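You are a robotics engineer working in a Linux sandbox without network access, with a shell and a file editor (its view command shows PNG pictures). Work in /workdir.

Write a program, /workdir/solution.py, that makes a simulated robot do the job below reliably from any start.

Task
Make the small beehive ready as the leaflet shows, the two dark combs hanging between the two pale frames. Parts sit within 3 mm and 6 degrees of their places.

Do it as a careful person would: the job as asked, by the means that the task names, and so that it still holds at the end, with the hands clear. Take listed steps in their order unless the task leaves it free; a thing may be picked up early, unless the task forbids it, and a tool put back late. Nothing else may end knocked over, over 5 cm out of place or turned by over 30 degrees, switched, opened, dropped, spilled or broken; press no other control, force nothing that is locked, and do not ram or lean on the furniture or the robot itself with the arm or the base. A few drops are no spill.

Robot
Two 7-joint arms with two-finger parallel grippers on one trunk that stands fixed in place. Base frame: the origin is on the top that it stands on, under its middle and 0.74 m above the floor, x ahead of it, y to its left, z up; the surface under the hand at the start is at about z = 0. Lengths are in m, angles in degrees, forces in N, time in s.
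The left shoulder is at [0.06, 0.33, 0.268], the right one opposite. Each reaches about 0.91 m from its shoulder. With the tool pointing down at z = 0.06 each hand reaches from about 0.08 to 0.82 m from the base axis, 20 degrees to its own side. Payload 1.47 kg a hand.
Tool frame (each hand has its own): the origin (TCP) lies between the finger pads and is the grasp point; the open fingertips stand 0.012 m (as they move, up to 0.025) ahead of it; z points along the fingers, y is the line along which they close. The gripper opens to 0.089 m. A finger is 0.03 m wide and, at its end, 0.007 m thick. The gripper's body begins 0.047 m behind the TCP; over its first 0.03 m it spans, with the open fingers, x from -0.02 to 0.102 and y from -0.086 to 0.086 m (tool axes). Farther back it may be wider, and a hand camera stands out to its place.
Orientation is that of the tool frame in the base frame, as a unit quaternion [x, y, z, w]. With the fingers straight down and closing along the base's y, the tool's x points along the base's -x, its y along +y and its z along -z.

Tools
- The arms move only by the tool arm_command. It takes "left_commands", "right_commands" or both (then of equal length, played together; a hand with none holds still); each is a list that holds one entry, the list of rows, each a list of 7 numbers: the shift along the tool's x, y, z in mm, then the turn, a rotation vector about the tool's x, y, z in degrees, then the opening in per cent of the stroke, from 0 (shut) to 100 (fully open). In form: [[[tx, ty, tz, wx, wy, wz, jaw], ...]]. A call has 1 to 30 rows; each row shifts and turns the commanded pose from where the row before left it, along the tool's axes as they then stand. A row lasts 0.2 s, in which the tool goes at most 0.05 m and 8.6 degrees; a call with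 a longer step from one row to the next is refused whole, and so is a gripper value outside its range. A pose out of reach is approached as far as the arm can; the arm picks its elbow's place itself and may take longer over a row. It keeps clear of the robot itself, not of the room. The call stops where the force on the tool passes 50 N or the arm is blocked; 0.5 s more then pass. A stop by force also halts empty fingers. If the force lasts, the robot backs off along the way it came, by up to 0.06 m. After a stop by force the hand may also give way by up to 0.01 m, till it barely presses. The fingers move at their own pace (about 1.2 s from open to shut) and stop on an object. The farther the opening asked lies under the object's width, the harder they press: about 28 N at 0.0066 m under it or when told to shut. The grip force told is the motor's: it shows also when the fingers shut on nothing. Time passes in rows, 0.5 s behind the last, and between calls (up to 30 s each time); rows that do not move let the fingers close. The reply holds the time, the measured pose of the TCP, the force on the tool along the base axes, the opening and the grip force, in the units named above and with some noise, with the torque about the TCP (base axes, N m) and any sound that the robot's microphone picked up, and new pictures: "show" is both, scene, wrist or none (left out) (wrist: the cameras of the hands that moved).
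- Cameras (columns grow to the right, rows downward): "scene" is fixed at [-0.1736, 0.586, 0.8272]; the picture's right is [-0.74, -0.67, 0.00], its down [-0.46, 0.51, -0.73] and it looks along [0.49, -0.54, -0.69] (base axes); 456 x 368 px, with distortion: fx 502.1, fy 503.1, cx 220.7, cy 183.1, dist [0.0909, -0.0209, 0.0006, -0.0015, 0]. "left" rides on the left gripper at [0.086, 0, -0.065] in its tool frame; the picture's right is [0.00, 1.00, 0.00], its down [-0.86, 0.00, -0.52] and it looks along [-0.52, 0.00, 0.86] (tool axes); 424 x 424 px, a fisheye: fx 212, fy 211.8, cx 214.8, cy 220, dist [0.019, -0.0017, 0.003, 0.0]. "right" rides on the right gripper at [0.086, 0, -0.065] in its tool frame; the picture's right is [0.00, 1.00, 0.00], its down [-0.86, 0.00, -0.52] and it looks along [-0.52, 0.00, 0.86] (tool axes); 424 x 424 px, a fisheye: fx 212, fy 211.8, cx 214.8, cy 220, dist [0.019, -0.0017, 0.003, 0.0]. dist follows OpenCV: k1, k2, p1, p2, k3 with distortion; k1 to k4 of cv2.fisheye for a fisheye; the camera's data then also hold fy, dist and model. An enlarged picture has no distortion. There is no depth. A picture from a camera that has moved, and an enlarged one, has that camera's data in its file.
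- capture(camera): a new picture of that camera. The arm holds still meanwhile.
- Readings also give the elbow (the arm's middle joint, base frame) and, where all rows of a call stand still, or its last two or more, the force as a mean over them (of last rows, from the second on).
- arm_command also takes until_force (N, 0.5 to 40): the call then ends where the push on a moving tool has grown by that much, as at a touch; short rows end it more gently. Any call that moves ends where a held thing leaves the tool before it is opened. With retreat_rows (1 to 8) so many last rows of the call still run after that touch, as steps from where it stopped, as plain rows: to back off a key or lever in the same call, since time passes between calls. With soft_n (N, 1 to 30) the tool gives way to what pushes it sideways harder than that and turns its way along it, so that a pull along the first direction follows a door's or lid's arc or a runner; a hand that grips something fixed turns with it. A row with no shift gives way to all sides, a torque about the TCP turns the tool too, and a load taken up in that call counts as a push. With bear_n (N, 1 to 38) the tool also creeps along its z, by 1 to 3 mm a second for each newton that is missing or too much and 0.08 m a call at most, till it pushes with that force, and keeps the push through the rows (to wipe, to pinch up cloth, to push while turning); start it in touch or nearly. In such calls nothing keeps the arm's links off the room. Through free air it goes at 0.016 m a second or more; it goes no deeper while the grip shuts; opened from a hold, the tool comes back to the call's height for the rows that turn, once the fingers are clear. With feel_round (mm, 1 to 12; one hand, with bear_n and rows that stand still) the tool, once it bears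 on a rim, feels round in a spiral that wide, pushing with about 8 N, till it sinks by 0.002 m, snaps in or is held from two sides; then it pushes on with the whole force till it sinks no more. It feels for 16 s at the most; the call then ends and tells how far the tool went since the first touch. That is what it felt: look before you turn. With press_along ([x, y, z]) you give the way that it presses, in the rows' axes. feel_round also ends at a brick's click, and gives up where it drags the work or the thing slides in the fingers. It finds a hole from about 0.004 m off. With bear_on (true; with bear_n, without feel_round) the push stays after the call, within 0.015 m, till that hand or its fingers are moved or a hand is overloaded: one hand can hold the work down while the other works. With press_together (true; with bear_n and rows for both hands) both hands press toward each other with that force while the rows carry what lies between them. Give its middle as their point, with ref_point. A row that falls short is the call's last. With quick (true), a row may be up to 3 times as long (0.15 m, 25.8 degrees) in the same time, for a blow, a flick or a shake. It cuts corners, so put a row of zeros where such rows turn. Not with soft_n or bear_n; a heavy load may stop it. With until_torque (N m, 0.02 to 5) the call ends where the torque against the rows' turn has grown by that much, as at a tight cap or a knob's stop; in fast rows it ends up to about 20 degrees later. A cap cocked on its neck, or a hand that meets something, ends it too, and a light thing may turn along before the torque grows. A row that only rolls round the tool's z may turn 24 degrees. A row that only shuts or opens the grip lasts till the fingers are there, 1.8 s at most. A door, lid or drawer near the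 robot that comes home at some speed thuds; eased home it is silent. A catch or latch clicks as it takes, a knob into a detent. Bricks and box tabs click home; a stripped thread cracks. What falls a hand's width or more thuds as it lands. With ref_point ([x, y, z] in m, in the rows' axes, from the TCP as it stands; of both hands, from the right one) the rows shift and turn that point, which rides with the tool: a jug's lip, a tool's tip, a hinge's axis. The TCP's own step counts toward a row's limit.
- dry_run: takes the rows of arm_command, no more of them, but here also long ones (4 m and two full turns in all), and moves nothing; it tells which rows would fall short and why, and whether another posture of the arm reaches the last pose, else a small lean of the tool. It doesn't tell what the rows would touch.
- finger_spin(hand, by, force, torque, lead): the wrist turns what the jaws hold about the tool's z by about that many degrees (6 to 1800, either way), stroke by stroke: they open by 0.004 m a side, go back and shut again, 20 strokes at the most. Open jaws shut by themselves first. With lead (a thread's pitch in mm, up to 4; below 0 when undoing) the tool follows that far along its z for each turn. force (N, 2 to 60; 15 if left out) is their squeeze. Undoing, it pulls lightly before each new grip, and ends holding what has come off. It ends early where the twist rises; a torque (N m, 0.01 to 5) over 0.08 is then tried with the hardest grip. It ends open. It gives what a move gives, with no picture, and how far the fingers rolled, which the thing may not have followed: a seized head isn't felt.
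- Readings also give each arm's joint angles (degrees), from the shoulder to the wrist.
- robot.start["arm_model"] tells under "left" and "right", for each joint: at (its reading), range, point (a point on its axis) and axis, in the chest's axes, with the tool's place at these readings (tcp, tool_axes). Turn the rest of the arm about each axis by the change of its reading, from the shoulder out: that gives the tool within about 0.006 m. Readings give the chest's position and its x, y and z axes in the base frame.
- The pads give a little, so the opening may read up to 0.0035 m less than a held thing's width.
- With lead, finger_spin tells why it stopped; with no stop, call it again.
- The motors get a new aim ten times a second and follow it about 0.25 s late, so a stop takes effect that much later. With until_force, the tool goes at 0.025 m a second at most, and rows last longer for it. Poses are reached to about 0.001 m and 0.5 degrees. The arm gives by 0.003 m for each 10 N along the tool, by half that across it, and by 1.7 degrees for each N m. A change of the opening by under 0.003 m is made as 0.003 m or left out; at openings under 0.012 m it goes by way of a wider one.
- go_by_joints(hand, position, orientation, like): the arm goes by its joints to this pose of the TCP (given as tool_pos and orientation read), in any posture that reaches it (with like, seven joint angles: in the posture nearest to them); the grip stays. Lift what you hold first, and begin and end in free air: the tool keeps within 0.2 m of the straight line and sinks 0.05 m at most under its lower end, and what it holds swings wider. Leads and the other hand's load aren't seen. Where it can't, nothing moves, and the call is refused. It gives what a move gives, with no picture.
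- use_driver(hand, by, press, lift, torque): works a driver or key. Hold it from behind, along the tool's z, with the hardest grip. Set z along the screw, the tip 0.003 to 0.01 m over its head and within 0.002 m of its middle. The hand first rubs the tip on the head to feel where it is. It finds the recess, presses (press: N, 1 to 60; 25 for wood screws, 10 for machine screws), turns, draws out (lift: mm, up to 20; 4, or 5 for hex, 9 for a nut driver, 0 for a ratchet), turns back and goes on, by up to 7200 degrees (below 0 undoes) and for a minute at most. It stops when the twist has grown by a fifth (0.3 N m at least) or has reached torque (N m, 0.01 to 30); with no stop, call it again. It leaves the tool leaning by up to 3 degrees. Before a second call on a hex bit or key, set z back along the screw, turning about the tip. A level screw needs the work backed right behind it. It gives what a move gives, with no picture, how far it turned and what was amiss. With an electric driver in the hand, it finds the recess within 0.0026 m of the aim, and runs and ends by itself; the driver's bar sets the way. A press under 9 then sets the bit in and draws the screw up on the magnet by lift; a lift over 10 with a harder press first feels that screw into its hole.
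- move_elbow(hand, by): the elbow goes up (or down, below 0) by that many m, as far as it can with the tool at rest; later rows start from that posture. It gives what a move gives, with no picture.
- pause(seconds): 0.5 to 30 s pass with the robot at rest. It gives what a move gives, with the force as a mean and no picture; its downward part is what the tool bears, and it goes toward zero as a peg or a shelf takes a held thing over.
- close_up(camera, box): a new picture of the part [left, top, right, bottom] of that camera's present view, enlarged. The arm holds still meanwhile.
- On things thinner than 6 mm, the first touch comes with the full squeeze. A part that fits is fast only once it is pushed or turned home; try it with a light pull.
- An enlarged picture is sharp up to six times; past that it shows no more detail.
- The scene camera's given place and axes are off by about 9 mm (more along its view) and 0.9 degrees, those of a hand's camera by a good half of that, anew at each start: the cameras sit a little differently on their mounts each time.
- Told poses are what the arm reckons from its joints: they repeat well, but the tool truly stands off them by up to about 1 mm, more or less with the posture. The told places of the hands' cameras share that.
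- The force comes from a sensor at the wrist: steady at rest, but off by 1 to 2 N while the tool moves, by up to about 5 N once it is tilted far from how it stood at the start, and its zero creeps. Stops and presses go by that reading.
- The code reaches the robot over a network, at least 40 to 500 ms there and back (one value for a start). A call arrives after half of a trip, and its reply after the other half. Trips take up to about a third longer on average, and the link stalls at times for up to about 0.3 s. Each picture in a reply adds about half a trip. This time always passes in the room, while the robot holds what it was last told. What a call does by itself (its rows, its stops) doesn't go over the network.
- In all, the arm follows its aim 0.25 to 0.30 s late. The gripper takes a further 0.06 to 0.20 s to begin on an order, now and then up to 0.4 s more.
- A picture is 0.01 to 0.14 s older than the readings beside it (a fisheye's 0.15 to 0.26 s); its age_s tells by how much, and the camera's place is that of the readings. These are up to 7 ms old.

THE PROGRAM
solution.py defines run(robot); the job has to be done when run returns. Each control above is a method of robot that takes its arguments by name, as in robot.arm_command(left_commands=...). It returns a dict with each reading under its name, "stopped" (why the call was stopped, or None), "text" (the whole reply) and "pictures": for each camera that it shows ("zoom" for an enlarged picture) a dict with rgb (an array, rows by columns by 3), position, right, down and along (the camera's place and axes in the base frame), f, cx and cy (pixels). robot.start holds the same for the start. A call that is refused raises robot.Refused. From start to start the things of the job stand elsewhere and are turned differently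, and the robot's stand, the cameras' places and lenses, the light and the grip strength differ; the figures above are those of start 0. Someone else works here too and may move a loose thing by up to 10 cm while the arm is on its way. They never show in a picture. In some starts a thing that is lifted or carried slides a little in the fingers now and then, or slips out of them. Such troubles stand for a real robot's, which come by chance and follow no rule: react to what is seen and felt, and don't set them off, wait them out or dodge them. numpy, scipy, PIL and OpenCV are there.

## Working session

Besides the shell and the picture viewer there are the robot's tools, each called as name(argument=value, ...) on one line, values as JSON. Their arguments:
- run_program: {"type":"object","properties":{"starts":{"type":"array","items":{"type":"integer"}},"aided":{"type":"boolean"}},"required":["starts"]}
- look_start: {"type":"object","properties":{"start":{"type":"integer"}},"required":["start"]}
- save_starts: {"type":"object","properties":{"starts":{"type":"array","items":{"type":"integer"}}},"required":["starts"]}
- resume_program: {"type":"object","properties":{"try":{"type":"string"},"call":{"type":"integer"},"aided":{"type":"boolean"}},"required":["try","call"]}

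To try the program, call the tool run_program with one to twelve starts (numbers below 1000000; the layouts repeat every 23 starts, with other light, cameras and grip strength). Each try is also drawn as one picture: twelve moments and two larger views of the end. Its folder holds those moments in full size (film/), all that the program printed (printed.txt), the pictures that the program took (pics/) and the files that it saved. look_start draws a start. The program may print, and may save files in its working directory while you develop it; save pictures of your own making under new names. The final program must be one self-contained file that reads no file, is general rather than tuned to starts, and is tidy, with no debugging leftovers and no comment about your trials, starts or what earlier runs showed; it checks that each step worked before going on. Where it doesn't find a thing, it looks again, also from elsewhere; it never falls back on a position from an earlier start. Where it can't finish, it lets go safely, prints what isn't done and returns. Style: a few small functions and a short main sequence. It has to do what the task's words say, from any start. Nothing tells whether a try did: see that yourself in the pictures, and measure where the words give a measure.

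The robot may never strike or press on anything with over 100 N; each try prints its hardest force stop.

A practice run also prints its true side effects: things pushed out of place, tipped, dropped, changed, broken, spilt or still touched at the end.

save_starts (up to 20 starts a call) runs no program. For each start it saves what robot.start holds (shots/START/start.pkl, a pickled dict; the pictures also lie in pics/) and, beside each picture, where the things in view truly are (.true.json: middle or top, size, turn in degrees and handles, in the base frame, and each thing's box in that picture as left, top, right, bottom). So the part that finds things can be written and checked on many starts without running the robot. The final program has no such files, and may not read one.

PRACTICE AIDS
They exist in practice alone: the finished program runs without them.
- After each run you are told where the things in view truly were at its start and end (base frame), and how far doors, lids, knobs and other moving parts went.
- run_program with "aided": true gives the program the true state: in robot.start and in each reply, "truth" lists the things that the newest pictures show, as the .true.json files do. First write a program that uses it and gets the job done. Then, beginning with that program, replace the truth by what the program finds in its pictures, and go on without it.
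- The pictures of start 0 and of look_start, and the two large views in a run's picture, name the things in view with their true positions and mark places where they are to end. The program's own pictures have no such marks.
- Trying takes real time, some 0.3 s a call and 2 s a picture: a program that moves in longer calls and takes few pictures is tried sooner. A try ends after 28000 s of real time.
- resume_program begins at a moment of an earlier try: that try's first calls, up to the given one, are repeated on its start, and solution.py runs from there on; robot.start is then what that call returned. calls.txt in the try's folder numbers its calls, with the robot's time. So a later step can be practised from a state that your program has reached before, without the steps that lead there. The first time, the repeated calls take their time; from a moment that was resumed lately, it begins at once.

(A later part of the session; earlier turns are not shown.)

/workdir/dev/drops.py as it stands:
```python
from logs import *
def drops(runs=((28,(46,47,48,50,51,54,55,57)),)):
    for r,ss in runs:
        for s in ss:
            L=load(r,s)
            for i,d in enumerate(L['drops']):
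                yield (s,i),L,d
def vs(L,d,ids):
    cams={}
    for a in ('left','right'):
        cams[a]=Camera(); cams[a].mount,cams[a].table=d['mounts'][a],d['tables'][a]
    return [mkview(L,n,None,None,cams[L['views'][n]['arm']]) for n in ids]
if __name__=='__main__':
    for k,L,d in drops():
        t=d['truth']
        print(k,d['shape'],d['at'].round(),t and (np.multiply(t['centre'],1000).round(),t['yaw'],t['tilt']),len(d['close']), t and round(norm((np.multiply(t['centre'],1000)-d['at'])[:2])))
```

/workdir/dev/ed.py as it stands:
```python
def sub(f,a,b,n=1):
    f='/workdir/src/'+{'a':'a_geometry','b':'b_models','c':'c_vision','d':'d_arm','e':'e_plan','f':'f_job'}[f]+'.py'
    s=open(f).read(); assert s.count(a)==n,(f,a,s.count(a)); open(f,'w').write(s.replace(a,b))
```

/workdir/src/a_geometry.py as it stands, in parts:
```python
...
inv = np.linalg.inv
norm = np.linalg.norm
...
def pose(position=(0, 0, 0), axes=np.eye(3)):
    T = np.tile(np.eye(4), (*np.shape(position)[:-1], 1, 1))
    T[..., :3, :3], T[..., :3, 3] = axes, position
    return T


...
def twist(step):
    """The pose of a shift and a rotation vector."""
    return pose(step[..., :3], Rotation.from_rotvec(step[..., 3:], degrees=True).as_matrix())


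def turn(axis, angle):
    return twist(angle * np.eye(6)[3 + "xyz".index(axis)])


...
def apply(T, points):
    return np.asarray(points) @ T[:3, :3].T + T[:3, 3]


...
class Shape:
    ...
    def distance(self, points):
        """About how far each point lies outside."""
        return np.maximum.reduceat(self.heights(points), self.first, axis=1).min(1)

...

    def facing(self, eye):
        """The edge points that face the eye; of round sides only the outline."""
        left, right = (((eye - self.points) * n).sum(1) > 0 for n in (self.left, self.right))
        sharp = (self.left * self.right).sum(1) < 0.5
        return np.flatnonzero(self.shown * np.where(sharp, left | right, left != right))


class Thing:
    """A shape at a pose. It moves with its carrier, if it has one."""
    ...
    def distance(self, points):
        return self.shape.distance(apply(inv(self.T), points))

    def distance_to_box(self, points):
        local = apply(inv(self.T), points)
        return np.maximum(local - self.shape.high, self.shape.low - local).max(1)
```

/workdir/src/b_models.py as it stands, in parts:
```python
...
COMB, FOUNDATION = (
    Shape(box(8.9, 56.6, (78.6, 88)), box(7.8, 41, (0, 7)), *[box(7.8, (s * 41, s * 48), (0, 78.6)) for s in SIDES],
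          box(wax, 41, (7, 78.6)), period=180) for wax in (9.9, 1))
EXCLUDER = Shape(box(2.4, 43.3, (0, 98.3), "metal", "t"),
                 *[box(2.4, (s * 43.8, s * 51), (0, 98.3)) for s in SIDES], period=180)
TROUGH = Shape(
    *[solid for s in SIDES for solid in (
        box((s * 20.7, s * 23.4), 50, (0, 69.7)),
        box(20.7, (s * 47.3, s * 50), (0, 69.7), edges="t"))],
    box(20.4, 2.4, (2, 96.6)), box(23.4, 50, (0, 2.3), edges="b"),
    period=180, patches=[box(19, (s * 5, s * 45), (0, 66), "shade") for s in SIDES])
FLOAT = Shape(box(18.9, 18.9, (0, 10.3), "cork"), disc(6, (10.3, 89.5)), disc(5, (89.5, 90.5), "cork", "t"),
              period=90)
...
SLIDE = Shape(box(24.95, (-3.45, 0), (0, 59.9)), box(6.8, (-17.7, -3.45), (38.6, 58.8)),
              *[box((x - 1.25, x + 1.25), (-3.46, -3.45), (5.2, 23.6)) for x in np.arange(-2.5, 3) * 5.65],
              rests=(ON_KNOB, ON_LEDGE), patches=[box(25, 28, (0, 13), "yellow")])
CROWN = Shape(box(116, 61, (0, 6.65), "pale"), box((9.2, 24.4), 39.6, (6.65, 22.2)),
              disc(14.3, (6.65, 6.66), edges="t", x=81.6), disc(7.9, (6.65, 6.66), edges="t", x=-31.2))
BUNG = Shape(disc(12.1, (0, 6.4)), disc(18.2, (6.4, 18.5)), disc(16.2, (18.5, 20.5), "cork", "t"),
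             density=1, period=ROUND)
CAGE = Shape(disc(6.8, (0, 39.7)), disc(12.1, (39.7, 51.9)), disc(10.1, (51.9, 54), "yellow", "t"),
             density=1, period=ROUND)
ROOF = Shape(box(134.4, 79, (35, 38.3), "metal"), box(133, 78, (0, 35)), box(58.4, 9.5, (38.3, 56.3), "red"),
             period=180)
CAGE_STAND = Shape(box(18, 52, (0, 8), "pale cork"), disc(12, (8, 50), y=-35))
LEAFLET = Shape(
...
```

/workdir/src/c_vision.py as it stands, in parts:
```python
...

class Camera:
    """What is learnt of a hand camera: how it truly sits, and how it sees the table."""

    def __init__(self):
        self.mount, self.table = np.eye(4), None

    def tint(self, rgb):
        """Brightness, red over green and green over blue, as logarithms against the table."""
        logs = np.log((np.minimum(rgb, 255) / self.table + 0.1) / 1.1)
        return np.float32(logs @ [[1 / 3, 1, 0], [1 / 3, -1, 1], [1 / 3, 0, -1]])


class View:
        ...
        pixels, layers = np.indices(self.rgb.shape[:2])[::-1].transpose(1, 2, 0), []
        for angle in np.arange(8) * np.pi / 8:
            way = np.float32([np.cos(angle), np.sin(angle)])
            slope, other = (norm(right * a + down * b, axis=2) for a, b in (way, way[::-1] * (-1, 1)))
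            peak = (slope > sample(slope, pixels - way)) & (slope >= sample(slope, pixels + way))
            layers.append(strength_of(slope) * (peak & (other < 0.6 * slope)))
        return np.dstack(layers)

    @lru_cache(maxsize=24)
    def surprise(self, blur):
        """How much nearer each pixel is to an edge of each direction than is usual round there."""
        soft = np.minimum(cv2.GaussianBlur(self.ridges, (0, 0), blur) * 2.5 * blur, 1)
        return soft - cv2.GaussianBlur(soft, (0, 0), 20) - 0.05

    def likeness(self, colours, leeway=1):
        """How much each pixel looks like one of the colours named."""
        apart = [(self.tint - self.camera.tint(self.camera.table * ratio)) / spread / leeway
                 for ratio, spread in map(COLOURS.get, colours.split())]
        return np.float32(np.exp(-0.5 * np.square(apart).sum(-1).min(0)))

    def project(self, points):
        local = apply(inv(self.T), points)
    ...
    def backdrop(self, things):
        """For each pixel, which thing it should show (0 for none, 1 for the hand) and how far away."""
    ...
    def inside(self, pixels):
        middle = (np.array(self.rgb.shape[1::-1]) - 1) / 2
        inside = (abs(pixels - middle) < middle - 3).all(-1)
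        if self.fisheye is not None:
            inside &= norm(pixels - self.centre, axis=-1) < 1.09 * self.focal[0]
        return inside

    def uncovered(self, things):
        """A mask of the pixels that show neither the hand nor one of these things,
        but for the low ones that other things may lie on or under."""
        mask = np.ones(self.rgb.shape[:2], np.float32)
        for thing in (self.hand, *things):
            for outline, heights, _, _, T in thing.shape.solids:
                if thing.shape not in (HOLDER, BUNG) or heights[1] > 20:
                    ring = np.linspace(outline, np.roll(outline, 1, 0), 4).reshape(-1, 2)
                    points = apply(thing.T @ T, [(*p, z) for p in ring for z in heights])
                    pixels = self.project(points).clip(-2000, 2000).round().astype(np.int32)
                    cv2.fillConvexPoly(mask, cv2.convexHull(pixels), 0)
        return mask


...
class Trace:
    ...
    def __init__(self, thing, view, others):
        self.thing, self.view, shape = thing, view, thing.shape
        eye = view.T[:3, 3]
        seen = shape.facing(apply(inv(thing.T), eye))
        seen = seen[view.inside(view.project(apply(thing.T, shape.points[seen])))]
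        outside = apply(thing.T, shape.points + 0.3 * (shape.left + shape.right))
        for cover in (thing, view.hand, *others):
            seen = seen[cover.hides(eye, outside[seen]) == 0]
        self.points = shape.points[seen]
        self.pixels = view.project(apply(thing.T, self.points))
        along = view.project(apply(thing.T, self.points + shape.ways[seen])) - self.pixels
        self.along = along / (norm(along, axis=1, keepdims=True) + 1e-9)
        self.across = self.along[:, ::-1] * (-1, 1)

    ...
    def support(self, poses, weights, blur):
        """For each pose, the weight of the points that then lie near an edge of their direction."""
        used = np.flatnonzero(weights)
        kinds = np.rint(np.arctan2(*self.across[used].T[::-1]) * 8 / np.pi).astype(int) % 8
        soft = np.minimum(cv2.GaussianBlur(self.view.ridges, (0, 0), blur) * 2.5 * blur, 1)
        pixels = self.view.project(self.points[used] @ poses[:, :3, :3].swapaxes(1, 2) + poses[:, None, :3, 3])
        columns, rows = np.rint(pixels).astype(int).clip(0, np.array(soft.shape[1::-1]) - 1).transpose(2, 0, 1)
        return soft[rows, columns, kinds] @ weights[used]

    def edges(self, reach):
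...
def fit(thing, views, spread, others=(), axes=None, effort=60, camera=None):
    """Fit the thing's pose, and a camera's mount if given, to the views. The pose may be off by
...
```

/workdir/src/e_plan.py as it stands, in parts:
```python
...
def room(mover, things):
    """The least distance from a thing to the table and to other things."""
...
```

```bash
cd /workdir/dev; cat > ../src/c_vision2.py <<'EOF'


# ---------------------------------------------------------------- finding what has fallen

LOOKS = {COMB: "comb wax brood", FOUNDATION: "pale cork wax", EXCLUDER: "metal", TROUGH: "white paper shade",
         FLOAT: "cork", BUNG: "cork", SLIDE: "yellow", CAGE: "yellow", CROWN: "pale cork", ROOF: "metal red"}


class Evidence:
    """What views say of a thing that may lie in any way, on anything, within reach of a centre."""

    def __init__(self, shape, views, known, centre, reach):
        self.shape, self.views, self.random, self.pitch = shape, views, np.random.default_rng(0), reach / 40
        self.low = np.maximum(centre - reach, (-np.inf, -np.inf, -2 - 1.5 * self.pitch))
        ranges = map(np.arange, self.low, np.minimum(centre + reach, (np.inf, np.inf, 220)), [self.pitch] * 3)
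        grid = np.stack(np.meshgrid(*ranges, indexing="ij"), -1)
        backdrops = [view.backdrop(known) for view in views]
        self.depths, self.points, self.size = [depth for _, depth in backdrops], grid.reshape(-1, 3), grid.shape[:3]
        self.odds = np.mean([self.colour_odds(view, *backdrop) for view, backdrop in zip(views, backdrops)], axis=0)
        self.odds[self.points[:, 2] < -2] = -3
        for thing in known:
            near = np.flatnonzero(thing.distance_to_box(self.points) < 0)
            self.odds[near[thing.distance(self.points[near]) < -2]] = -3
        self.likely = np.maximum(self.odds + 0.1, 0.001) ** 2 / (0.1 + norm((self.points - centre)[:, :2], axis=1) / reach)
        jutting = np.min([shape.distance(shape.points + side) for side in (shape.left, shape.right)], axis=0) > 0.3
        lengths = np.cumsum(shape.shown * jutting)
        self.rim = np.searchsorted(lengths, self.random.uniform(0, lengths[-1], 250))

    def colour_odds(self, view, behind, depth):
        """How much each point's colour speaks for the thing, against what is known to lie behind it."""
        like = view.likeness(LOOKS[self.shape], (1.6, 1.3, 1.3))
        usual = ((np.bincount(behind.flat, like.flat) + 30) / (np.bincount(behind.flat) + 600)).clip(0.05, 0.55)[behind]
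        odds = like * np.log(0.55 / usual) + (1 - like) * np.log(0.45 / (1 - usual))
        seen, pixels = view.sees(self.points, depth)
        return seen * odds[pixels]

    def colours(self, poses):
        cells = np.rint((apply(poses, self.shape.skin) - self.low) / self.pitch).astype(int)
        return self.odds[np.ravel_multi_index(np.moveaxis(cells, -1, 0), self.size, "clip")].mean(-1)

    def edges(self, poses, blur):
        shape, rim, total = self.shape, self.rim, 0
        points, ahead = (apply(poses, p[rim]) for p in (shape.points, shape.points + shape.ways))
        for view, depth in zip(self.views, self.depths):
            used = np.nonzero(shape.facing(inv(poses)[:, :3] @ view.T[:, 3], rim))
            along = view.project(ahead[used]) - view.project(points[used])
            seen, pixels = view.sees(points[used], depth)
            met = view.surprise(blur)[(*pixels, direction(along[:, ::-1] * (-1, 1)))]
            total = total + np.bincount(used[0], seen * met, len(poses))
        return total / len(self.views) / shape.facing(np.array([500, 400, 600]), rim).sum()

    def ranked(self, poses, blur):
        return np.argsort(-self.colours(poses) - 5 * self.edges(poses, blur))

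    def guesses(self, count=100000):
        """Poses drawn where the colours are, more than half of them lying flat on some side."""
        random, shape = self.random, self.shape
        turns = Rotation.random(count, random).as_matrix()
        hull = ConvexHull(shape.points)
        sides = hull.equations[np.argmin(turns[:, 2] @ hull.equations[:, :3].T, axis=1), :3]
        leaning = np.cross(sides, turns[:, 2]) * (random.random((count, 1)) < 0.6)
        turns = turns @ Rotation.from_rotvec(-leaning * (1 + (leaning ** 2).sum(1, keepdims=True) / 5)).as_matrix()
        places = random.choice(self.points, count, p=self.likely / self.likely.sum())
        poses = pose(places, turns) @ pose(-random.choice(shape.skin, count))
        poses[:, 2, 3] -= np.minimum(apply(poses, shape.points[hull.vertices])[..., 2].min(1), 0)
        return poses[np.argsort(-self.colours(poses))[:count // 5]]

    def best(self):
        """The best few poses, reached from many guesses by ever smaller steps."""
        poses, shape, best = self.guesses(), self.shape, []
        poses = poses[self.ranked(poses, 4)[:600]]
        for scale in np.geomspace(12, 1.5, 14):
            steps = self.random.normal(0, scale, (16, len(poses), 6)) * np.repeat((shape.radius / 100, 1), 3)
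            steps[::2, :, 2:5], steps[0] = 0, 0
            middles = pose(apply(poses, [shape.middle])[:, 0])
            tries = twist(steps.reshape(-1, 6)).reshape(16, -1, 4, 4)
            tries = (middles @ tries @ inv(middles) @ poses).reshape(-1, 4, 4)
            order = self.ranked(tries, 4 if scale > 4 else 1.5)
            firsts = np.sort(np.unique(order % len(poses), return_index=True)[1])
            poses = tries[order[firsts[:int(0.85 * len(poses))]]]
        for T in poses:
            if len(best) < 10 and all(shape.distance(apply(inv(other) @ T, shape.points)).max() > 4 for other in best):
                best.append(T)
        return best


def footing(thing, known):
    """How far a thing's middle lies inside the points that it may rest on."""
    points = thing.points
    near = [other for other in known if other.distance_to_box(points).min() < 4]
    feet = np.concatenate([points[points[:, 2] < 4], *[a.points[b.distance(a.points) < 4]
                                                       for other in near for a, b in permutations((thing, other))]])
    return min(((feet - thing.middle) @ turn("z", yaw)[0, :3]).max(initial=-20) for yaw in range(0, 360, 20))


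def hunt(thing, views, known, centre, reach):
    """Look for a thing that may lie in any way, on anything. Gives the share of its edges met."""
    evidence, middle = Evidence(thing.shape, views, known, centre, reach), pose(thing.shape.middle)
    best = -np.inf, 0, None
    for T, flip in product(evidence.best(), (np.eye(4), *[turn(axis, 180) for axis in "xyz"])):
        thing.T = T @ middle @ flip @ inv(middle)
        share = fit(thing, views, np.repeat((2, 150 / thing.shape.radius), 3), known, effort=40)
        score = (4 * share + evidence.colours(thing.T[None])[0] + 2.7 * evidence.edges(thing.T[None], 1.5)[0]
                 + 0.1 * min(0, room(thing, known) + 2) + 0.06 * min(0, footing(thing, known)))
        if score > best[0]:
            best = score, share, thing.T
    _, share, thing.T = best
    hunt.score = best[0]
    return share
EOF
cat > /tmp/e.py <<'EOF'
from ed import sub
sub('a','''    return np.asarray(points) @ T[:3, :3].T + T[:3, 3]''','''    """Points moved by a pose, or by each of several."""
    return np.asarray(points) @ T[..., :3, :3].swapaxes(-1, -2) + (T[:3, 3] if T.ndim == 2 else T[:, None, :3, 3])''')
sub('a','''    def facing(self, eye):
        """The edge points that face the eye; of round sides only the outline."""
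        left, right = (((eye - self.points) * n).sum(1) > 0 for n in (self.left, self.right))
        sharp = (self.left * self.right).sum(1) < 0.5
        return np.flatnonzero(self.shown * np.where(sharp, left | right, left != right))
''','''    def facing(self, eyes, which=slice(None)):
        """Whether edge points face each eye; of round sides only the outline does."""
        left, right = (eyes @ n[which].T > (self.points * n)[which].sum(1) for n in (self.left, self.right))
        sharp = (self.left * self.right)[which].sum(1) < 0.5
        return (self.shown[which] > 0) & np.where(sharp, left | right, left != right)
''')
sub('c','seen = shape.facing(apply(inv(thing.T), eye))','seen = np.flatnonzero(shape.facing(apply(inv(thing.T), eye)))')
sub('c','''        kinds = np.rint(np.arctan2(*self.across[used].T[::-1]) * 8 / np.pi).astype(int) % 8
        soft = np.minimum(cv2.GaussianBlur(self.view.ridges, (0, 0), blur) * 2.5 * blur, 1)
        pixels = self.view.project(self.points[used] @ poses[:, :3, :3].swapaxes(1, 2) + poses[:, None, :3, 3])
        columns, rows = np.rint(pixels).astype(int).clip(0, np.array(soft.shape[1::-1]) - 1).transpose(2, 0, 1)
        return soft[rows, columns, kinds] @ weights[used]
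''','''        pixels = self.view.index(self.view.project(apply(poses, self.points[used])))
        return self.view.nearness(blur)[(*pixels, direction(self.across[used]))] @ weights[used]
''')
sub('c','''    @lru_cache(maxsize=24)
    def surprise(self, blur):
        """How much nearer each pixel is to an edge of each direction than is usual round there."""
        soft = np.minimum(cv2.GaussianBlur(self.ridges, (0, 0), blur) * 2.5 * blur, 1)
        return soft - cv2.GaussianBlur(soft, (0, 0), 20) - 0.05
''','''    def nearness(self, blur):
        """How near each pixel is to an edge of each direction."""
        return np.minimum(cv2.GaussianBlur(self.ridges, (0, 0), blur) * 2.5 * blur, 1)

    @lru_cache(maxsize=16)
    def surprise(self, blur):
        """The nearness, less what is usual round there."""
        return self.nearness(blur) - cv2.GaussianBlur(self.nearness(blur), (0, 0), 20) - 0.05
''')
sub('c','''    def uncovered(self, things):''','''    def index(self, pixels):
        """The nearest row and column."""
        return tuple(np.rint(pixels[..., 1 - i]).astype(int).clip(0, self.rgb.shape[i] - 1) for i in (0, 1))

    def sees(self, points, depth):
        """Whether points lie in front of the backdrop, and the index of their pixels."""
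        pixels = self.project(points)
        index = self.index(pixels)
        return self.inside(pixels) & (norm(points - self.T[:3, 3], axis=1) < depth[index] + 5), index

    def uncovered(self, things):''')
sub('c','''class Camera:''','''def direction(across):
    """Which of eight directions is nearest to each of these."""
    return np.rint(np.arctan2(across[:, 1], across[:, 0]) * 8 / np.pi).astype(int) % 8


class Camera:''')
EOF
PYTHONPATH=. python3 /tmp/e.py
cat > t_hunt.py <<'EOF'
from drops import *
import time
def others(d): return [Thing(n,globals()[s],T) for n,s,T in d['others'] if s]
if __name__=='__main__':
  half=int(sys.argv[1]); wide='wide' in sys.argv
  for n,(k,L,d) in enumerate(drops()):
    t=d['truth']
    if not t or len(d['close'])<2 and not wide or n%2!=half: continue
    c=np.multiply(t['centre'],1000); V=vs(L,d,d['close']); th=Thing(d['name'],globals()[d['shape']]); t0=time.time(); O=others(d)
    if wide:
        V=sorted(vs(L,d,d['survey']),key=lambda v:norm((v.T[:3,3]-d['at'])[:2]))[:5]; q=hunt(th,V,O,d['at']*(1,1,.3),230)
    else: q=hunt(th,V,O,c+[10,-8,5],th.shape.radius+40)
    e=norm(th.middle-c),np.degrees(np.arccos(th.T[2,2])); ok=e[0]<25 if wide else e[0]<4.5 and abs(e[1]-t['tilt'])<9
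    print('ok ' if ok else 'BAD',*k,d['shape'][:5],t['tilt'],'%.0fs'%(time.time()-t0),'sh %.2f sc %.1f d %.0f t %.0f'%(q,hunt.score,*e),end='')
    if 'false' in sys.argv:
        f=Thing('',th.shape); q=hunt(f,V,O+[th],c+[10,-8,5],th.shape.radius+90); print('  false sh %.2f sc %.1f'%(q,hunt.score),end='')
    print(flush=True)
EOF
./two t_hunt.py | cut -c1-100
```

```text
BAD 55 0 CAGE 72 10s sh 0.53 sc 4.0 d 10 t 45
BAD 55 7 FOUND 0 12s sh 0.70 sc 3.8 d 15 t 4
ok  46 0 CROWN 34 21s sh 0.85 sc 5.2 d 1 t 34
ok  47 1 BUNG 180 14s sh 0.78 sc 6.7 d 2 t 179
ok  47 3 FLOAT 0 6s sh 0.74 sc 5.9 d 0 t 0
ok  47 4 TROUG 0 17s sh 0.86 sc 4.9 d 1 t 0
ok  47 5 EXCLU 0 15s sh 0.76 sc 4.4 d 1 t 1
ok  47 6 COMB 0 19s sh 0.69 sc 4.0 d 2 t 1
ok  47 7 FOUND 89 16s sh 0.76 sc 4.3 d 2 t 88
ok  48 0 CROWN 173 16s sh 0.95 sc 5.5 d 1 t 173
ok  50 0 CROWN 0 20s sh 0.89 sc 5.3 d 2 t 0
ok  51 0 ROOF 0 15s sh 0.77 sc 4.9 d 1 t 0
ok  51 1 CAGE 82 9s sh 0.59 sc 4.7 d 1 t 83
ok  51 3 SLIDE 71 17s sh 0.78 sc 5.8 d 2 t 71
ok  51 5 TROUG 90 17s sh 0.67 sc 4.2 d 2 t 90
ok  51 6 EXCLU 90 18s sh 0.79 sc 4.4 d 1 t 91
ok  54 1 BUNG 180 13s sh 0.77 sc 4.8 d 1 t 176
ok  54 2 SLIDE 90 18s sh 0.84 sc 6.2 d 2 t 92
ok  54 3 FLOAT 100 10s sh 0.71 sc 5.9 d 2 t 102
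ok  54 4 TROUG 0 20s sh 0.78 sc 4.6 d 1 t 0
ok  54 5 EXCLU 5 15s sh 0.75 sc 4.3 d 1 t 5
ok  54 6 COMB 0 19s sh 0.63 sc 3.5 d 0 t 1
ok  54 7 FOUND 0 18s sh 0.66 sc 3.8 d 1 t 2
ok  55 1 BUNG 0 13s sh 0.62 sc 6.3 d 1 t 6
ok  55 2 SLIDE 90 17s sh 0.77 sc 5.9 d 1 t 91
ok  55 3 FLOAT 0 7s sh 0.71 sc 5.4 d 1 t 0
ok  55 4 TROUG 90 16s sh 0.75 sc 4.7 d 1 t 90
ok  55 5 EXCLU 90 16s sh 0.80 sc 3.6 d 1 t 89
ok  55 6 COMB 0 16s sh 0.71 sc 3.9 d 2 t 1
ok  57 0 ROOF 2 15s sh 0.81 sc 5.0 d 1 t 1
ok  57 1 CAGE 82 7s sh 0.64 sc 5.4 d 1 t 85
ok  57 2 BUNG 0 14s sh 0.61 sc 5.9 d 4 t 4
ok  57 3 SLIDE 71 16s sh 0.77 sc 6.7 d 2 t 71
ok  57 4 FLOAT 100 11s sh 0.76 sc 6.2 d 2 t 101
ok  57 5 TROUG 0 17s sh 0.82 sc 4.4 d 1 t 0
ok  57 6 EXCLU 0 19s sh 0.75 sc 4.2 d 1 t 0
ok  57 7 COMB 0 16s sh 0.68 sc 3.9 d 3 t 1
```

```bash
cd /workdir; ls; ls src dev old; wc -l src/*.py; cat dev/build.py
```

```text
dev
old
pics
runs
shots
solution.py
src
start0
dev:
acc.py
att.py
ba.py
bench.py
build.py
calib0.py
calib1.py
calib2.py
calib3.py
cmp.py
col.py
core.py
data.py
debug_tail.py
dims.py
drop_tail.py
drops.py
dump.py
ed.py
ev.py
layouts.py
lg
lib0.py
lib1.py
logs.py
m_grip.py
m_hive.py
m_left.py
m_right.py
mont.py
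p1.py
rep.py
sl.py
summ.py
sv.py
t1.py
t2.py
t_all.py
t_cal.py
t_col.py
t_crown.py
t_det.py
t_fr.py
t_h2.py
t_held.py
t_hunt.py
t_ik.py
t_ik2.py
t_ik3.py
t_l20.py
t_off.py
t_pl2.py
t_pl3.py
t_plan.py
t_rel.py
t_sl2.py
t_sl3.py
t_slide.py
t_slip.py
t_top.py
t_v.py
t_v2.py
tune.py
tune2.py
two
vis.py

old:
src0
src_020
src_023
src_025
src_029

src:
a_geometry.py
b_models.py
c_vision.py
c_vision2.py
d_arm.py
e_plan.py
e_plan2.py
f_job.py
  168 src/a_geometry.py
   92 src/b_models.py
  364 src/c_vision.py
  109 src/c_vision2.py
  170 src/d_arm.py
  209 src/e_plan.py
   82 src/e_plan2.py
  407 src/f_job.py
 1601 total
import glob,sys
s=''.join(open(f).read()+('\n' if i<9 else '') for i,f in enumerate(sorted(glob.glob('/workdir/src/[a-y]_*.py')))).rstrip('\n')+'\n'
if 'final' not in sys.argv:
    s+=open('/workdir/dev/debug_tail.py').read()+'ONLY = %r\nSKIP = %r\n'%([a for a in sys.argv[1:] if a!='skip'],'skip' in sys.argv)
open('/workdir/solution.py','w').write(s); compile(s,'solution.py','exec'); print(len(s.split('\n')),'lines')
```

```bash
cd /workdir; cat src/f_job.py
```

```text
# ---------------------------------------------------------------- the job

REST = 150, 800
LOOKOUTS = np.array([(150, 620), (330, 580), (380, 320), (400, 50), (160, 80)])
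NUDGES = sorted([(0, 0, -0.5), (0, 0, 0.5), (0, -3.5, 0), (0, 3.5, 0),
                 *[(x, y, 0) for x, y in product(range(-2, 3), repeat=2) if x * x + y * y < 5]],
                key=lambda nudge: norm(np.multiply(nudge, (1, 1, 2.2))))
SEEN = 0.4      # a thing is there if this share of its edges is met


class Part(Thing):
    """A thing with its place on a base. From the height entry down to it the way is narrow,
    and within slack of it nothing else can hold the part up."""

    def __init__(self, name, shape, base, place, entry, slack):
        super().__init__(name, shape)
        self.base, self.entry, self.slack, self.tried, self.origin = base, entry, slack, [], None
        self.fall = 7 * (shape in (COMB, FOUNDATION))     # fingers on a frame may have no room lower down
        self.places = [shift(*place) @ turn("z", yaw) for yaw in range(0, 360, max(30, shape.period))]


class Bench:
    """The two arms and all that stands on the table."""

    def __init__(self, robot):
        self.arms = Arm(robot, "left", 1), Arm(robot, "right", -1)
        self.detours = cycle([(0, 0), (40, 50), (20, -50)])
        self.hive = hive = Thing("hive", HIVE)
        self.holder, self.leaflet = Thing("frame holder", HOLDER), Thing("leaflet", LEAFLET)
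        self.cage_stand = Thing("cage stand", CAGE_STAND)
        self.excluder = Part("queen excluder", EXCLUDER, hive, (48, 0, 12.5), 89, 10)
        self.trough = Part("feeder trough", TROUGH, hive, (81.5, 0, 12.5), 98, 10)
        self.floats = [Part("float", FLOAT, self.trough, (0, 25 * s, 3), 68, 10) for s in SIDES]
        self.frames = [Part("comb" if shape is COMB else "pale frame", shape, hive, (x, 0, 22.5), 12, 3.2)
                       for shape, x in zip((FOUNDATION, COMB, COMB, FOUNDATION), FRAME_PLACES)]
        self.slide = Part("entrance slide", SLIDE, hive, (-40, -68.6, 11.5), 38, 10)
        self.crown = Part("crown board", CROWN, hive, (0, 0, 112.3), 8, 3.5)
        self.bung = Part("feed bung", BUNG, self.crown, (81.6, 0, 0.3), 6.5, 2.8)
        self.cage = Part("queen cage", CAGE, self.crown, (-31.2, 0, -33), 40, 10)
        self.roof = Part("roof", ROOF, hive, (0, 0, 106), 15, 7)
        self.parts = [self.excluder, self.trough, *self.floats, *self.frames, self.slide,
                      self.crown, self.bung, self.cage, self.roof]
        self.things = [Thing("stand", STAND, np.eye(4)), hive, self.holder, self.leaflet, self.cage_stand, *self.parts]
        self.excluder.local, self.excluder.carrier = shift(-67.5, 0, 12), self.holder
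        for frame, x in zip(self.frames, HOLDER_PLACES):
            frame.local, frame.carrier = shift(x, 0, 18), self.holder

    def others(self, *left_out):
        return [thing for thing in self.things if thing.known and thing not in left_out]

    def partner(self, arm):
        return self.arms[arm is self.arms[0]]

    def travel(self, arm, *poses):
        for angles in route(arm, poses, [*self.others(arm.load), *self.partner(arm).hand]):
            arm.jump(angles)

    def look_out(self, arm, x, y):
        goal = shift(x, y * arm.side, 400) @ down(180)
        if norm(between(arm.T, goal)) > 5:
            self.travel(arm, goal)

    def park(self, arm):
        self.look_out(arm, *REST)

    def survey(self):
        """Views of the whole table, from other places than the time before."""
        views, detour = [], next(self.detours)
        for arm in self.arms:
            self.park(self.partner(arm))
            for place in LOOKOUTS + detour:
                self.look_out(arm, *place)
                views.append(arm.look())
            arm.camera.table = table_colour(views[-len(LOOKOUTS):])
            self.park(arm)
        return views

    def calibrate(self, arm, views):
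        """Learn how the camera sits, from views of the hive taken from three sides."""
        self.park(self.partner(arm))
        bearing = np.degrees(np.arctan2(*(self.hive.middle - arm.chain.shoulder)[1::-1]))
        close = []
        for yaw, height in ((80, 270), (180, 210), (280, 270)):
            goal = shift(*self.hive.middle[:2], height) @ down(bearing + yaw) @ shift(x=-20)
            if strain(arm.chain, [goal], arm.gap, self.others()) < np.inf:
                with suppress(Trouble):
                    self.travel(arm, goal)
                    close.append(arm.look(self.hive.points))
        calibrate(arm.camera, self.hive, close, [view for view in views if view.camera is arm.camera])

    def find_all(self):
        for arm in self.arms:
            arm.move(shift(z=max(0, 400 - arm.T[2, 3])) @ arm.T, 40)
        for _ in range(3):
            views = self.survey()
            if find(self.hive, views, self.others(self.hive)) > SEEN - 0.1:
                break
        else:
            raise Trouble("the hive is not to be seen")
        find(self.leaflet, views, self.others(), range(-116, -63, 4))
        for arm in self.arms[::-1]:
            self.calibrate(arm, views)
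        self.locate(views)
        if not all(part.known for part in self.parts):
            self.locate(self.survey())

    def confirm(self, thing, views):
        """Forget the place of a thing that is not there any more."""
        if thing.known and not self.follow(thing, nearest(views, thing), (4, 4, 1, 0, 0, 4))[0] > SEEN:
            thing.local = None

    def seek(self, thing, views):
        if not thing.known and not find(thing, views, self.others()) > SEEN:
            thing.local = None

    def seek_frames(self, views):
        """Find the holder by the frames that it still has, and tell the combs by their colour."""
        frames = [frame for frame in self.frames if frame.carrier is self.holder]
        if not frames:
            return
        places = [frame.local[0, 3] for frame in frames]
        stocked = Thing("stocked holder", stocked_holder(places, self.excluder.carrier is self.holder), self.holder.T)
        self.holder.T = None
        self.confirm(stocked, views)
        self.seek(stocked, views)
        if not stocked.known:
            return
        self.holder.T = shift(z=-stocked.T[2, 3]) @ stocked.T

        def darkness(x):
            bar = apply(stocked.T, [[(x, y, 106) for y in range(-40, 41, 10)]])
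            return sum((sample(view.likeness("comb") - view.likeness("pale"), at) * view.inside(at)).sum()
                       for view in views for at in [view.project(bar)])

        for frame, x in zip(sorted(frames, key=lambda frame: frame.shape is COMB), sorted(places, key=darkness)):
            frame.local = shift(x, 0, 18)

    def locate(self, views):
        """Make sure of each loose thing, and search for those that are not where they were."""
        loose = [thing for thing in (self.roof, self.crown, self.trough, self.slide, self.cage, *self.floats,
                                     self.bung, self.cage_stand) if thing.carrier is None]
        for thing in (self.hive, *loose):
            self.confirm(thing, views)
        self.seek(self.hive, views)
        self.seek_frames(views)
        for thing in loose:
            self.seek(thing, views)

    def measure(self, thing, views, spread, axes=None, effort=100):
        hands = [part for arm in self.arms if arm.camera is not views[-1].camera for part in arm.hand]
        return fit(thing, views, spread, [*self.others(), *hands], axes, effort)

    def follow(self, thing, views, spread, axes=None, margin=0.06):
        """Correct a known pose; a far one counts only if it fits clearly better.
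        Gives the share of edges met, and how far the thing has moved."""
        start, points = thing.T, thing.points
        best, T = SEEN - 0.1, start
        for width, effort, handicap in ((np.minimum(spread, 0.6), 25, 0), (spread, 100, margin)):
            thing.T = start
            self.measure(thing, views, width, axes, effort)
            share = self.measure(thing, views, spread, axes, 0)
            if share - handicap > best:
                best, T = share, thing.T
        thing.T = T
        return np.nan if np.isnan(share) else best, norm(thing.points - points, axis=1).max()

    def take(self, arm, part, grasp):
        """Come over the part, look twice on the way to it, and grip it."""
        height, tilt = (3, 3) if part.shape is SLIDE else (0.5, 0.3) if part.carrier is self.holder else (2, 0.3)
        spread = 4, 4, height, tilt, tilt, 4
        part.tried.append((arm, grasp))
        arm.grip(grasp.gap)
        if part.carrier in self.arms:
            self.travel(arm, part.T @ grasp.T, part.T @ grasp.T @ shift(z=-80))
        else:
            self.travel(arm, *approach(part.shape, part.T, grasp))
        if part is self.excluder:
            arm.move(arm.T @ shift(y=60))     # edge-on it shows too little
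        views = [arm.look(part.points)]
        if self.measure(part, views, spread) < SEEN:
            raise Trouble("it is not where it was")
        arm.move(part.T @ grasp.T @ shift(z=-40))
        views.append(arm.look(part.points))
        share, moved = self.follow(part, views[1:], spread)
        if share < SEEN:
            raise Trouble("it is not where it was")
        if moved < 3:
            self.follow(part, views, spread)
        goal = part.T @ grasp.T
        arm.align(goal @ shift(z=-24))
        if not arm.slide((goal - arm.T)[:3, 3].round(), 3, until_force=4) and between(arm.T, goal)[2] > 2.5:
            raise Trouble("the fingers met something")
        arm.grip(0)
        if not grasp.width - 4.5 < arm.gap < grasp.gap - 2.5:
            raise Trouble("the grip missed")
        if part.carrier in (None, self.holder):
            part.origin = part.T
        part.rest_on(arm)
        arm.load, arm.grasp = part, grasp
        part.local = twist(between(np.eye(4), part.local @ grasp.T) * (1, 0, 1, 0, 1, 0)) @ inv(grasp.T)

    def pick(self, arm, part, grasp):
        if arm is None:
            raise Trouble("no arm can reach it")
        self.park(self.partner(arm))
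        self.take(arm, part, grasp)
        self.lift(arm)

    def lift(self, arm):
        height = (lifted(arm.T, inv(arm.load.local), arm.load.shape) - arm.T)[2, 3]
        if not (arm.slide((0, 0, 24), 4) and arm.slide((0, 0, height - 24), 12)):
            raise Trouble("it did not come up")

    def let_go(self, arm):
        arm.load = None
        arm.grip(arm.grasp.gap)
        arm.move(arm.T @ shift(z=-24), 6)
        arm.move(backed(arm.T, arm.gap))

    def set_down(self, arm, T):
        """Lower the load until it rests, at about this pose, and let go."""
        part = arm.load
        tool = T @ inv(part.local)
        self.travel(arm, tool, backed(tool, arm.grasp.gap), lifted(tool, inv(part.local), part.shape))
        if arm.slide((0, 0, (tool - arm.T)[2, 3] + 20), 5, until_force=4):
            arm.slide((0, 0, -28), 1, until_force=2.5)
        part.rest_on(None)
        self.let_go(arm)

    def slippage(self, arm, views, margin):
        """Measure the load in the fingers. Gives how far it has moved there."""
        part = arm.load
        y, z = arm.T[:3, 1], part.T[:3, 2]
        axes = pose(apply(arm.T, (0, 0, 15)), Rotation.from_matrix(np.c_[np.cross(y, z), y, z]).as_matrix())
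        return self.follow(part, views, (1.6, 0.6, 4.5, 0.4, 4, 5 if part.shape is FLOAT else 0.4), axes, margin)[1]

    def watch_hive(self, view):
        if self.follow(self.hive, [view], (4, 4, 0.5, 0, 0, 2))[0] < SEEN - 0.05:
            raise Trouble("the hive is not where it was")

    def sight(self, arm, place):
        """Look at the load and at its place, and correct the base's pose."""
        part = arm.load
        view = arm.look(np.r_[part.points, apply(part.base.T @ place, part.shape.points)])
        self.follow(part.base, [view], (2, 2, 0.5, 0, 0, 0.7), margin=0.1)
        return view

    def put(self, arm):
        """Bring the load over its place, see how it sits in the fingers, and ease it home."""
        part = arm.load
        place = min(part.places, key=lambda place: station(
            arm.chain, part.shape, shift(z=part.fall) @ part.base.T @ place, arm.grasp, self.others(part)))
        lead = 0, 0, 78 * (part in self.frames)
        off_wall, lean = (-7, 4) if part is self.slide else (0, 0)

        def above(z, x=0, y=0, yaw=0, tilt=0):
            return part.base.T @ shift(x, y, z) @ place @ turn("z", yaw) @ turn("x", tilt) @ inv(part.local)

        def height():
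            return (apply(part.T, lead) - apply(part.base.T @ place, lead))[2]

        def lower(z, step, force):
            return height() < z + 0.5 or arm.slide((0, 0, z - height()), step, until_force=force)

        def straighten():
            return not lean or arm.move(part.T @ turn("x", 1 - lean) @ inv(part.local))

        self.travel(arm, above(part.fall), backed(above(part.fall), arm.grasp.gap),
                    shift(10, 10, 12) @ lifted(above(0, y=off_wall), inv(part.local), part.shape))
        wide = arm.look(np.r_[part.points, self.hive.points])
        self.watch_hive(wide)
        arm.slide((-10, -10, -12))
        self.slippage(arm, [wide.carried(arm.hand[0]), self.sight(arm, place)], 0.04)
        arm.align(above(height(), y=off_wall), apply(part.local, lead))
        if not lower(part.entry + 8, 5, 5):
            raise Trouble("it met something")
        stop = next((z for z in range(part.fall, 0, -1)
                     if room(hand_at(above(z - 1), arm.grasp.gap)[0], self.others(part)) < 0.5), -10)
        for x, y, yaw in NUDGES:
            if self.slippage(arm, [self.sight(arm, place)], 0.13) > 4:
                raise Slid("it slid in the fingers")
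            arm.align(above(part.entry + 4, x, y, yaw, lean), apply(part.local, lead))
            if (lower(max(4, stop, part.entry - 14), 1.5, 3) and straighten()
                    and lower(max(4, stop), 5, 5) and lower(stop, 1, 3)):
                break
            if part.shape.period == ROUND and height() > part.slack:
                arm.feel()
            if height() < part.slack:
                break
            arm.slide((0, 0, max(2, part.entry + 4 - height())), 5)
        else:
            raise Trouble("it would not go in")
        part.carrier, part.local = part.base, place
        self.let_go(arm)

    def check(self, arm, part):
        """See that a part sits in its place."""
        if part is not self.roof:
            self.watch_hive(arm.look(self.hive.points))
        middle = part.middle
        share, _ = self.follow(part, [arm.look(part.points)], (3, 3, 3, 2, 2, 2), margin=0.25)
        if share < SEEN - 0.05 or norm(part.middle - middle) > 3.5:
            raise Trouble("it does not sit right")

    def relay(self, part):
        """Lay the slide where either hand can take it."""
        things = self.others(part)
        spots = [T for T in free_spots(SLIDE, ON_KNOB, things)
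                 if all(offers(arm, SLIDE, T, SIDE_EDGES[:7], things) for arm in self.arms)]
        _, arm, grasp, spot = choose(self.arms, SLIDE, part.T, SIDE_EDGES + MAKESHIFTS, spots, things, part.tried)
        self.pick(arm, part, grasp)
        self.set_down(arm, spot)
        self.locate(self.survey())

    def hand_over(self, part, goal):
        """Take the lying slide by its edges, and then by its knob with the other hand."""
        for _ in range(2):
            _, giver, edges, taker, knob, T = choose_handover(self.arms, part.T, goal, self.others(part), part.tried)
            if giver:
                break
            self.relay(part)
        self.pick(giver, part, edges)
        self.travel(giver, T @ edges.T @ shift(z=-80), T @ edges.T)
        self.take(taker, part, knob)
        self.let_go(giver)
        self.park(giver)

    def fetch(self, part):
        """Get the part into a hand that can put it in its place."""
        if not (part.known and part.base.known):
            raise Trouble("it is not to be seen")
        goals = [shift(z=part.fall) @ part.base.T @ place for place in part.places]
        if part is self.slide and part.T[2, 2] < 0.8:
            return self.hand_over(part, goals[0])
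        _, arm, grasp, _ = choose(self.arms, part.shape, part.T, GRASPS[part.shape], goals, self.others(part), part.tried)
        self.pick(arm, part, grasp)

    def draw_back(self):
        """Raise the hands over everything, each with its load if it still has one."""
        for arm in sorted(self.arms, key=lambda arm: arm.load is not None):
            part, arm.load = arm.load, None
            if part and arm.gap > max(2, arm.grasp.width - 4.5):
                arm.load = part
                self.lift(arm)
            elif part or arm.T[2, 3] < 350:
                if part:
                    part.rest_on(None)
                arm.grip(max(arm.opening, arm.gap + 6))
                arm.move(backed(arm.T, arm.gap), 10)

    def put_aside(self, arm):
        """Set the load down where it came from, or else on the bare table."""
        shape, things = arm.load.shape, self.others(arm.load)
        self.park(self.partner(arm))
        for T in (arm.load.origin, *free_spots(shape, shape.rests[0], things), *free_spots(shape, np.eye(4), things)):
            if station(arm.chain, shape, T, arm.grasp, things) < np.inf:
                return self.set_down(arm, T)
        raise Trouble("there is no room to set it down")

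    def recover(self, trouble):
        """Get ready for a new attempt."""
        self.draw_back()
        for arm in self.arms:
            if arm.load and arm.grasp not in GRASPS[arm.load.shape]:
                self.put_aside(arm)
        if not isinstance(trouble, Slid):
            self.locate(self.survey())

    def install(self, part):
        last = None
        for _ in range(6):
            try:
                if last:
                    self.recover(last)
                if part.carrier not in self.arms:
                    self.fetch(part)
                arm = part.carrier
                self.put(arm)
                return self.check(arm, part)
            except Trouble as trouble:
                print(f"{part.name}: {trouble}")
                last = trouble
        raise last

    def finish(self):
        """Let go of everything and take the hands away."""
        with suppress(Trouble):
            self.draw_back()
        for arm in sorted(self.arms, key=lambda arm: arm.load is None):
            with suppress(Trouble):
                if arm.load:
                    self.put_aside(arm)
                self.park(arm)


def run(robot):
    bench = Bench(robot)
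    waiting = list(bench.parts)
    try:
        bench.find_all()
        while waiting:
            bench.install(waiting[0])
            waiting.pop(0)
    except Trouble as trouble:
        print(f"Stopped: {trouble}. Not done:", ", ".join(part.name for part in waiting))
    bench.finish()
```

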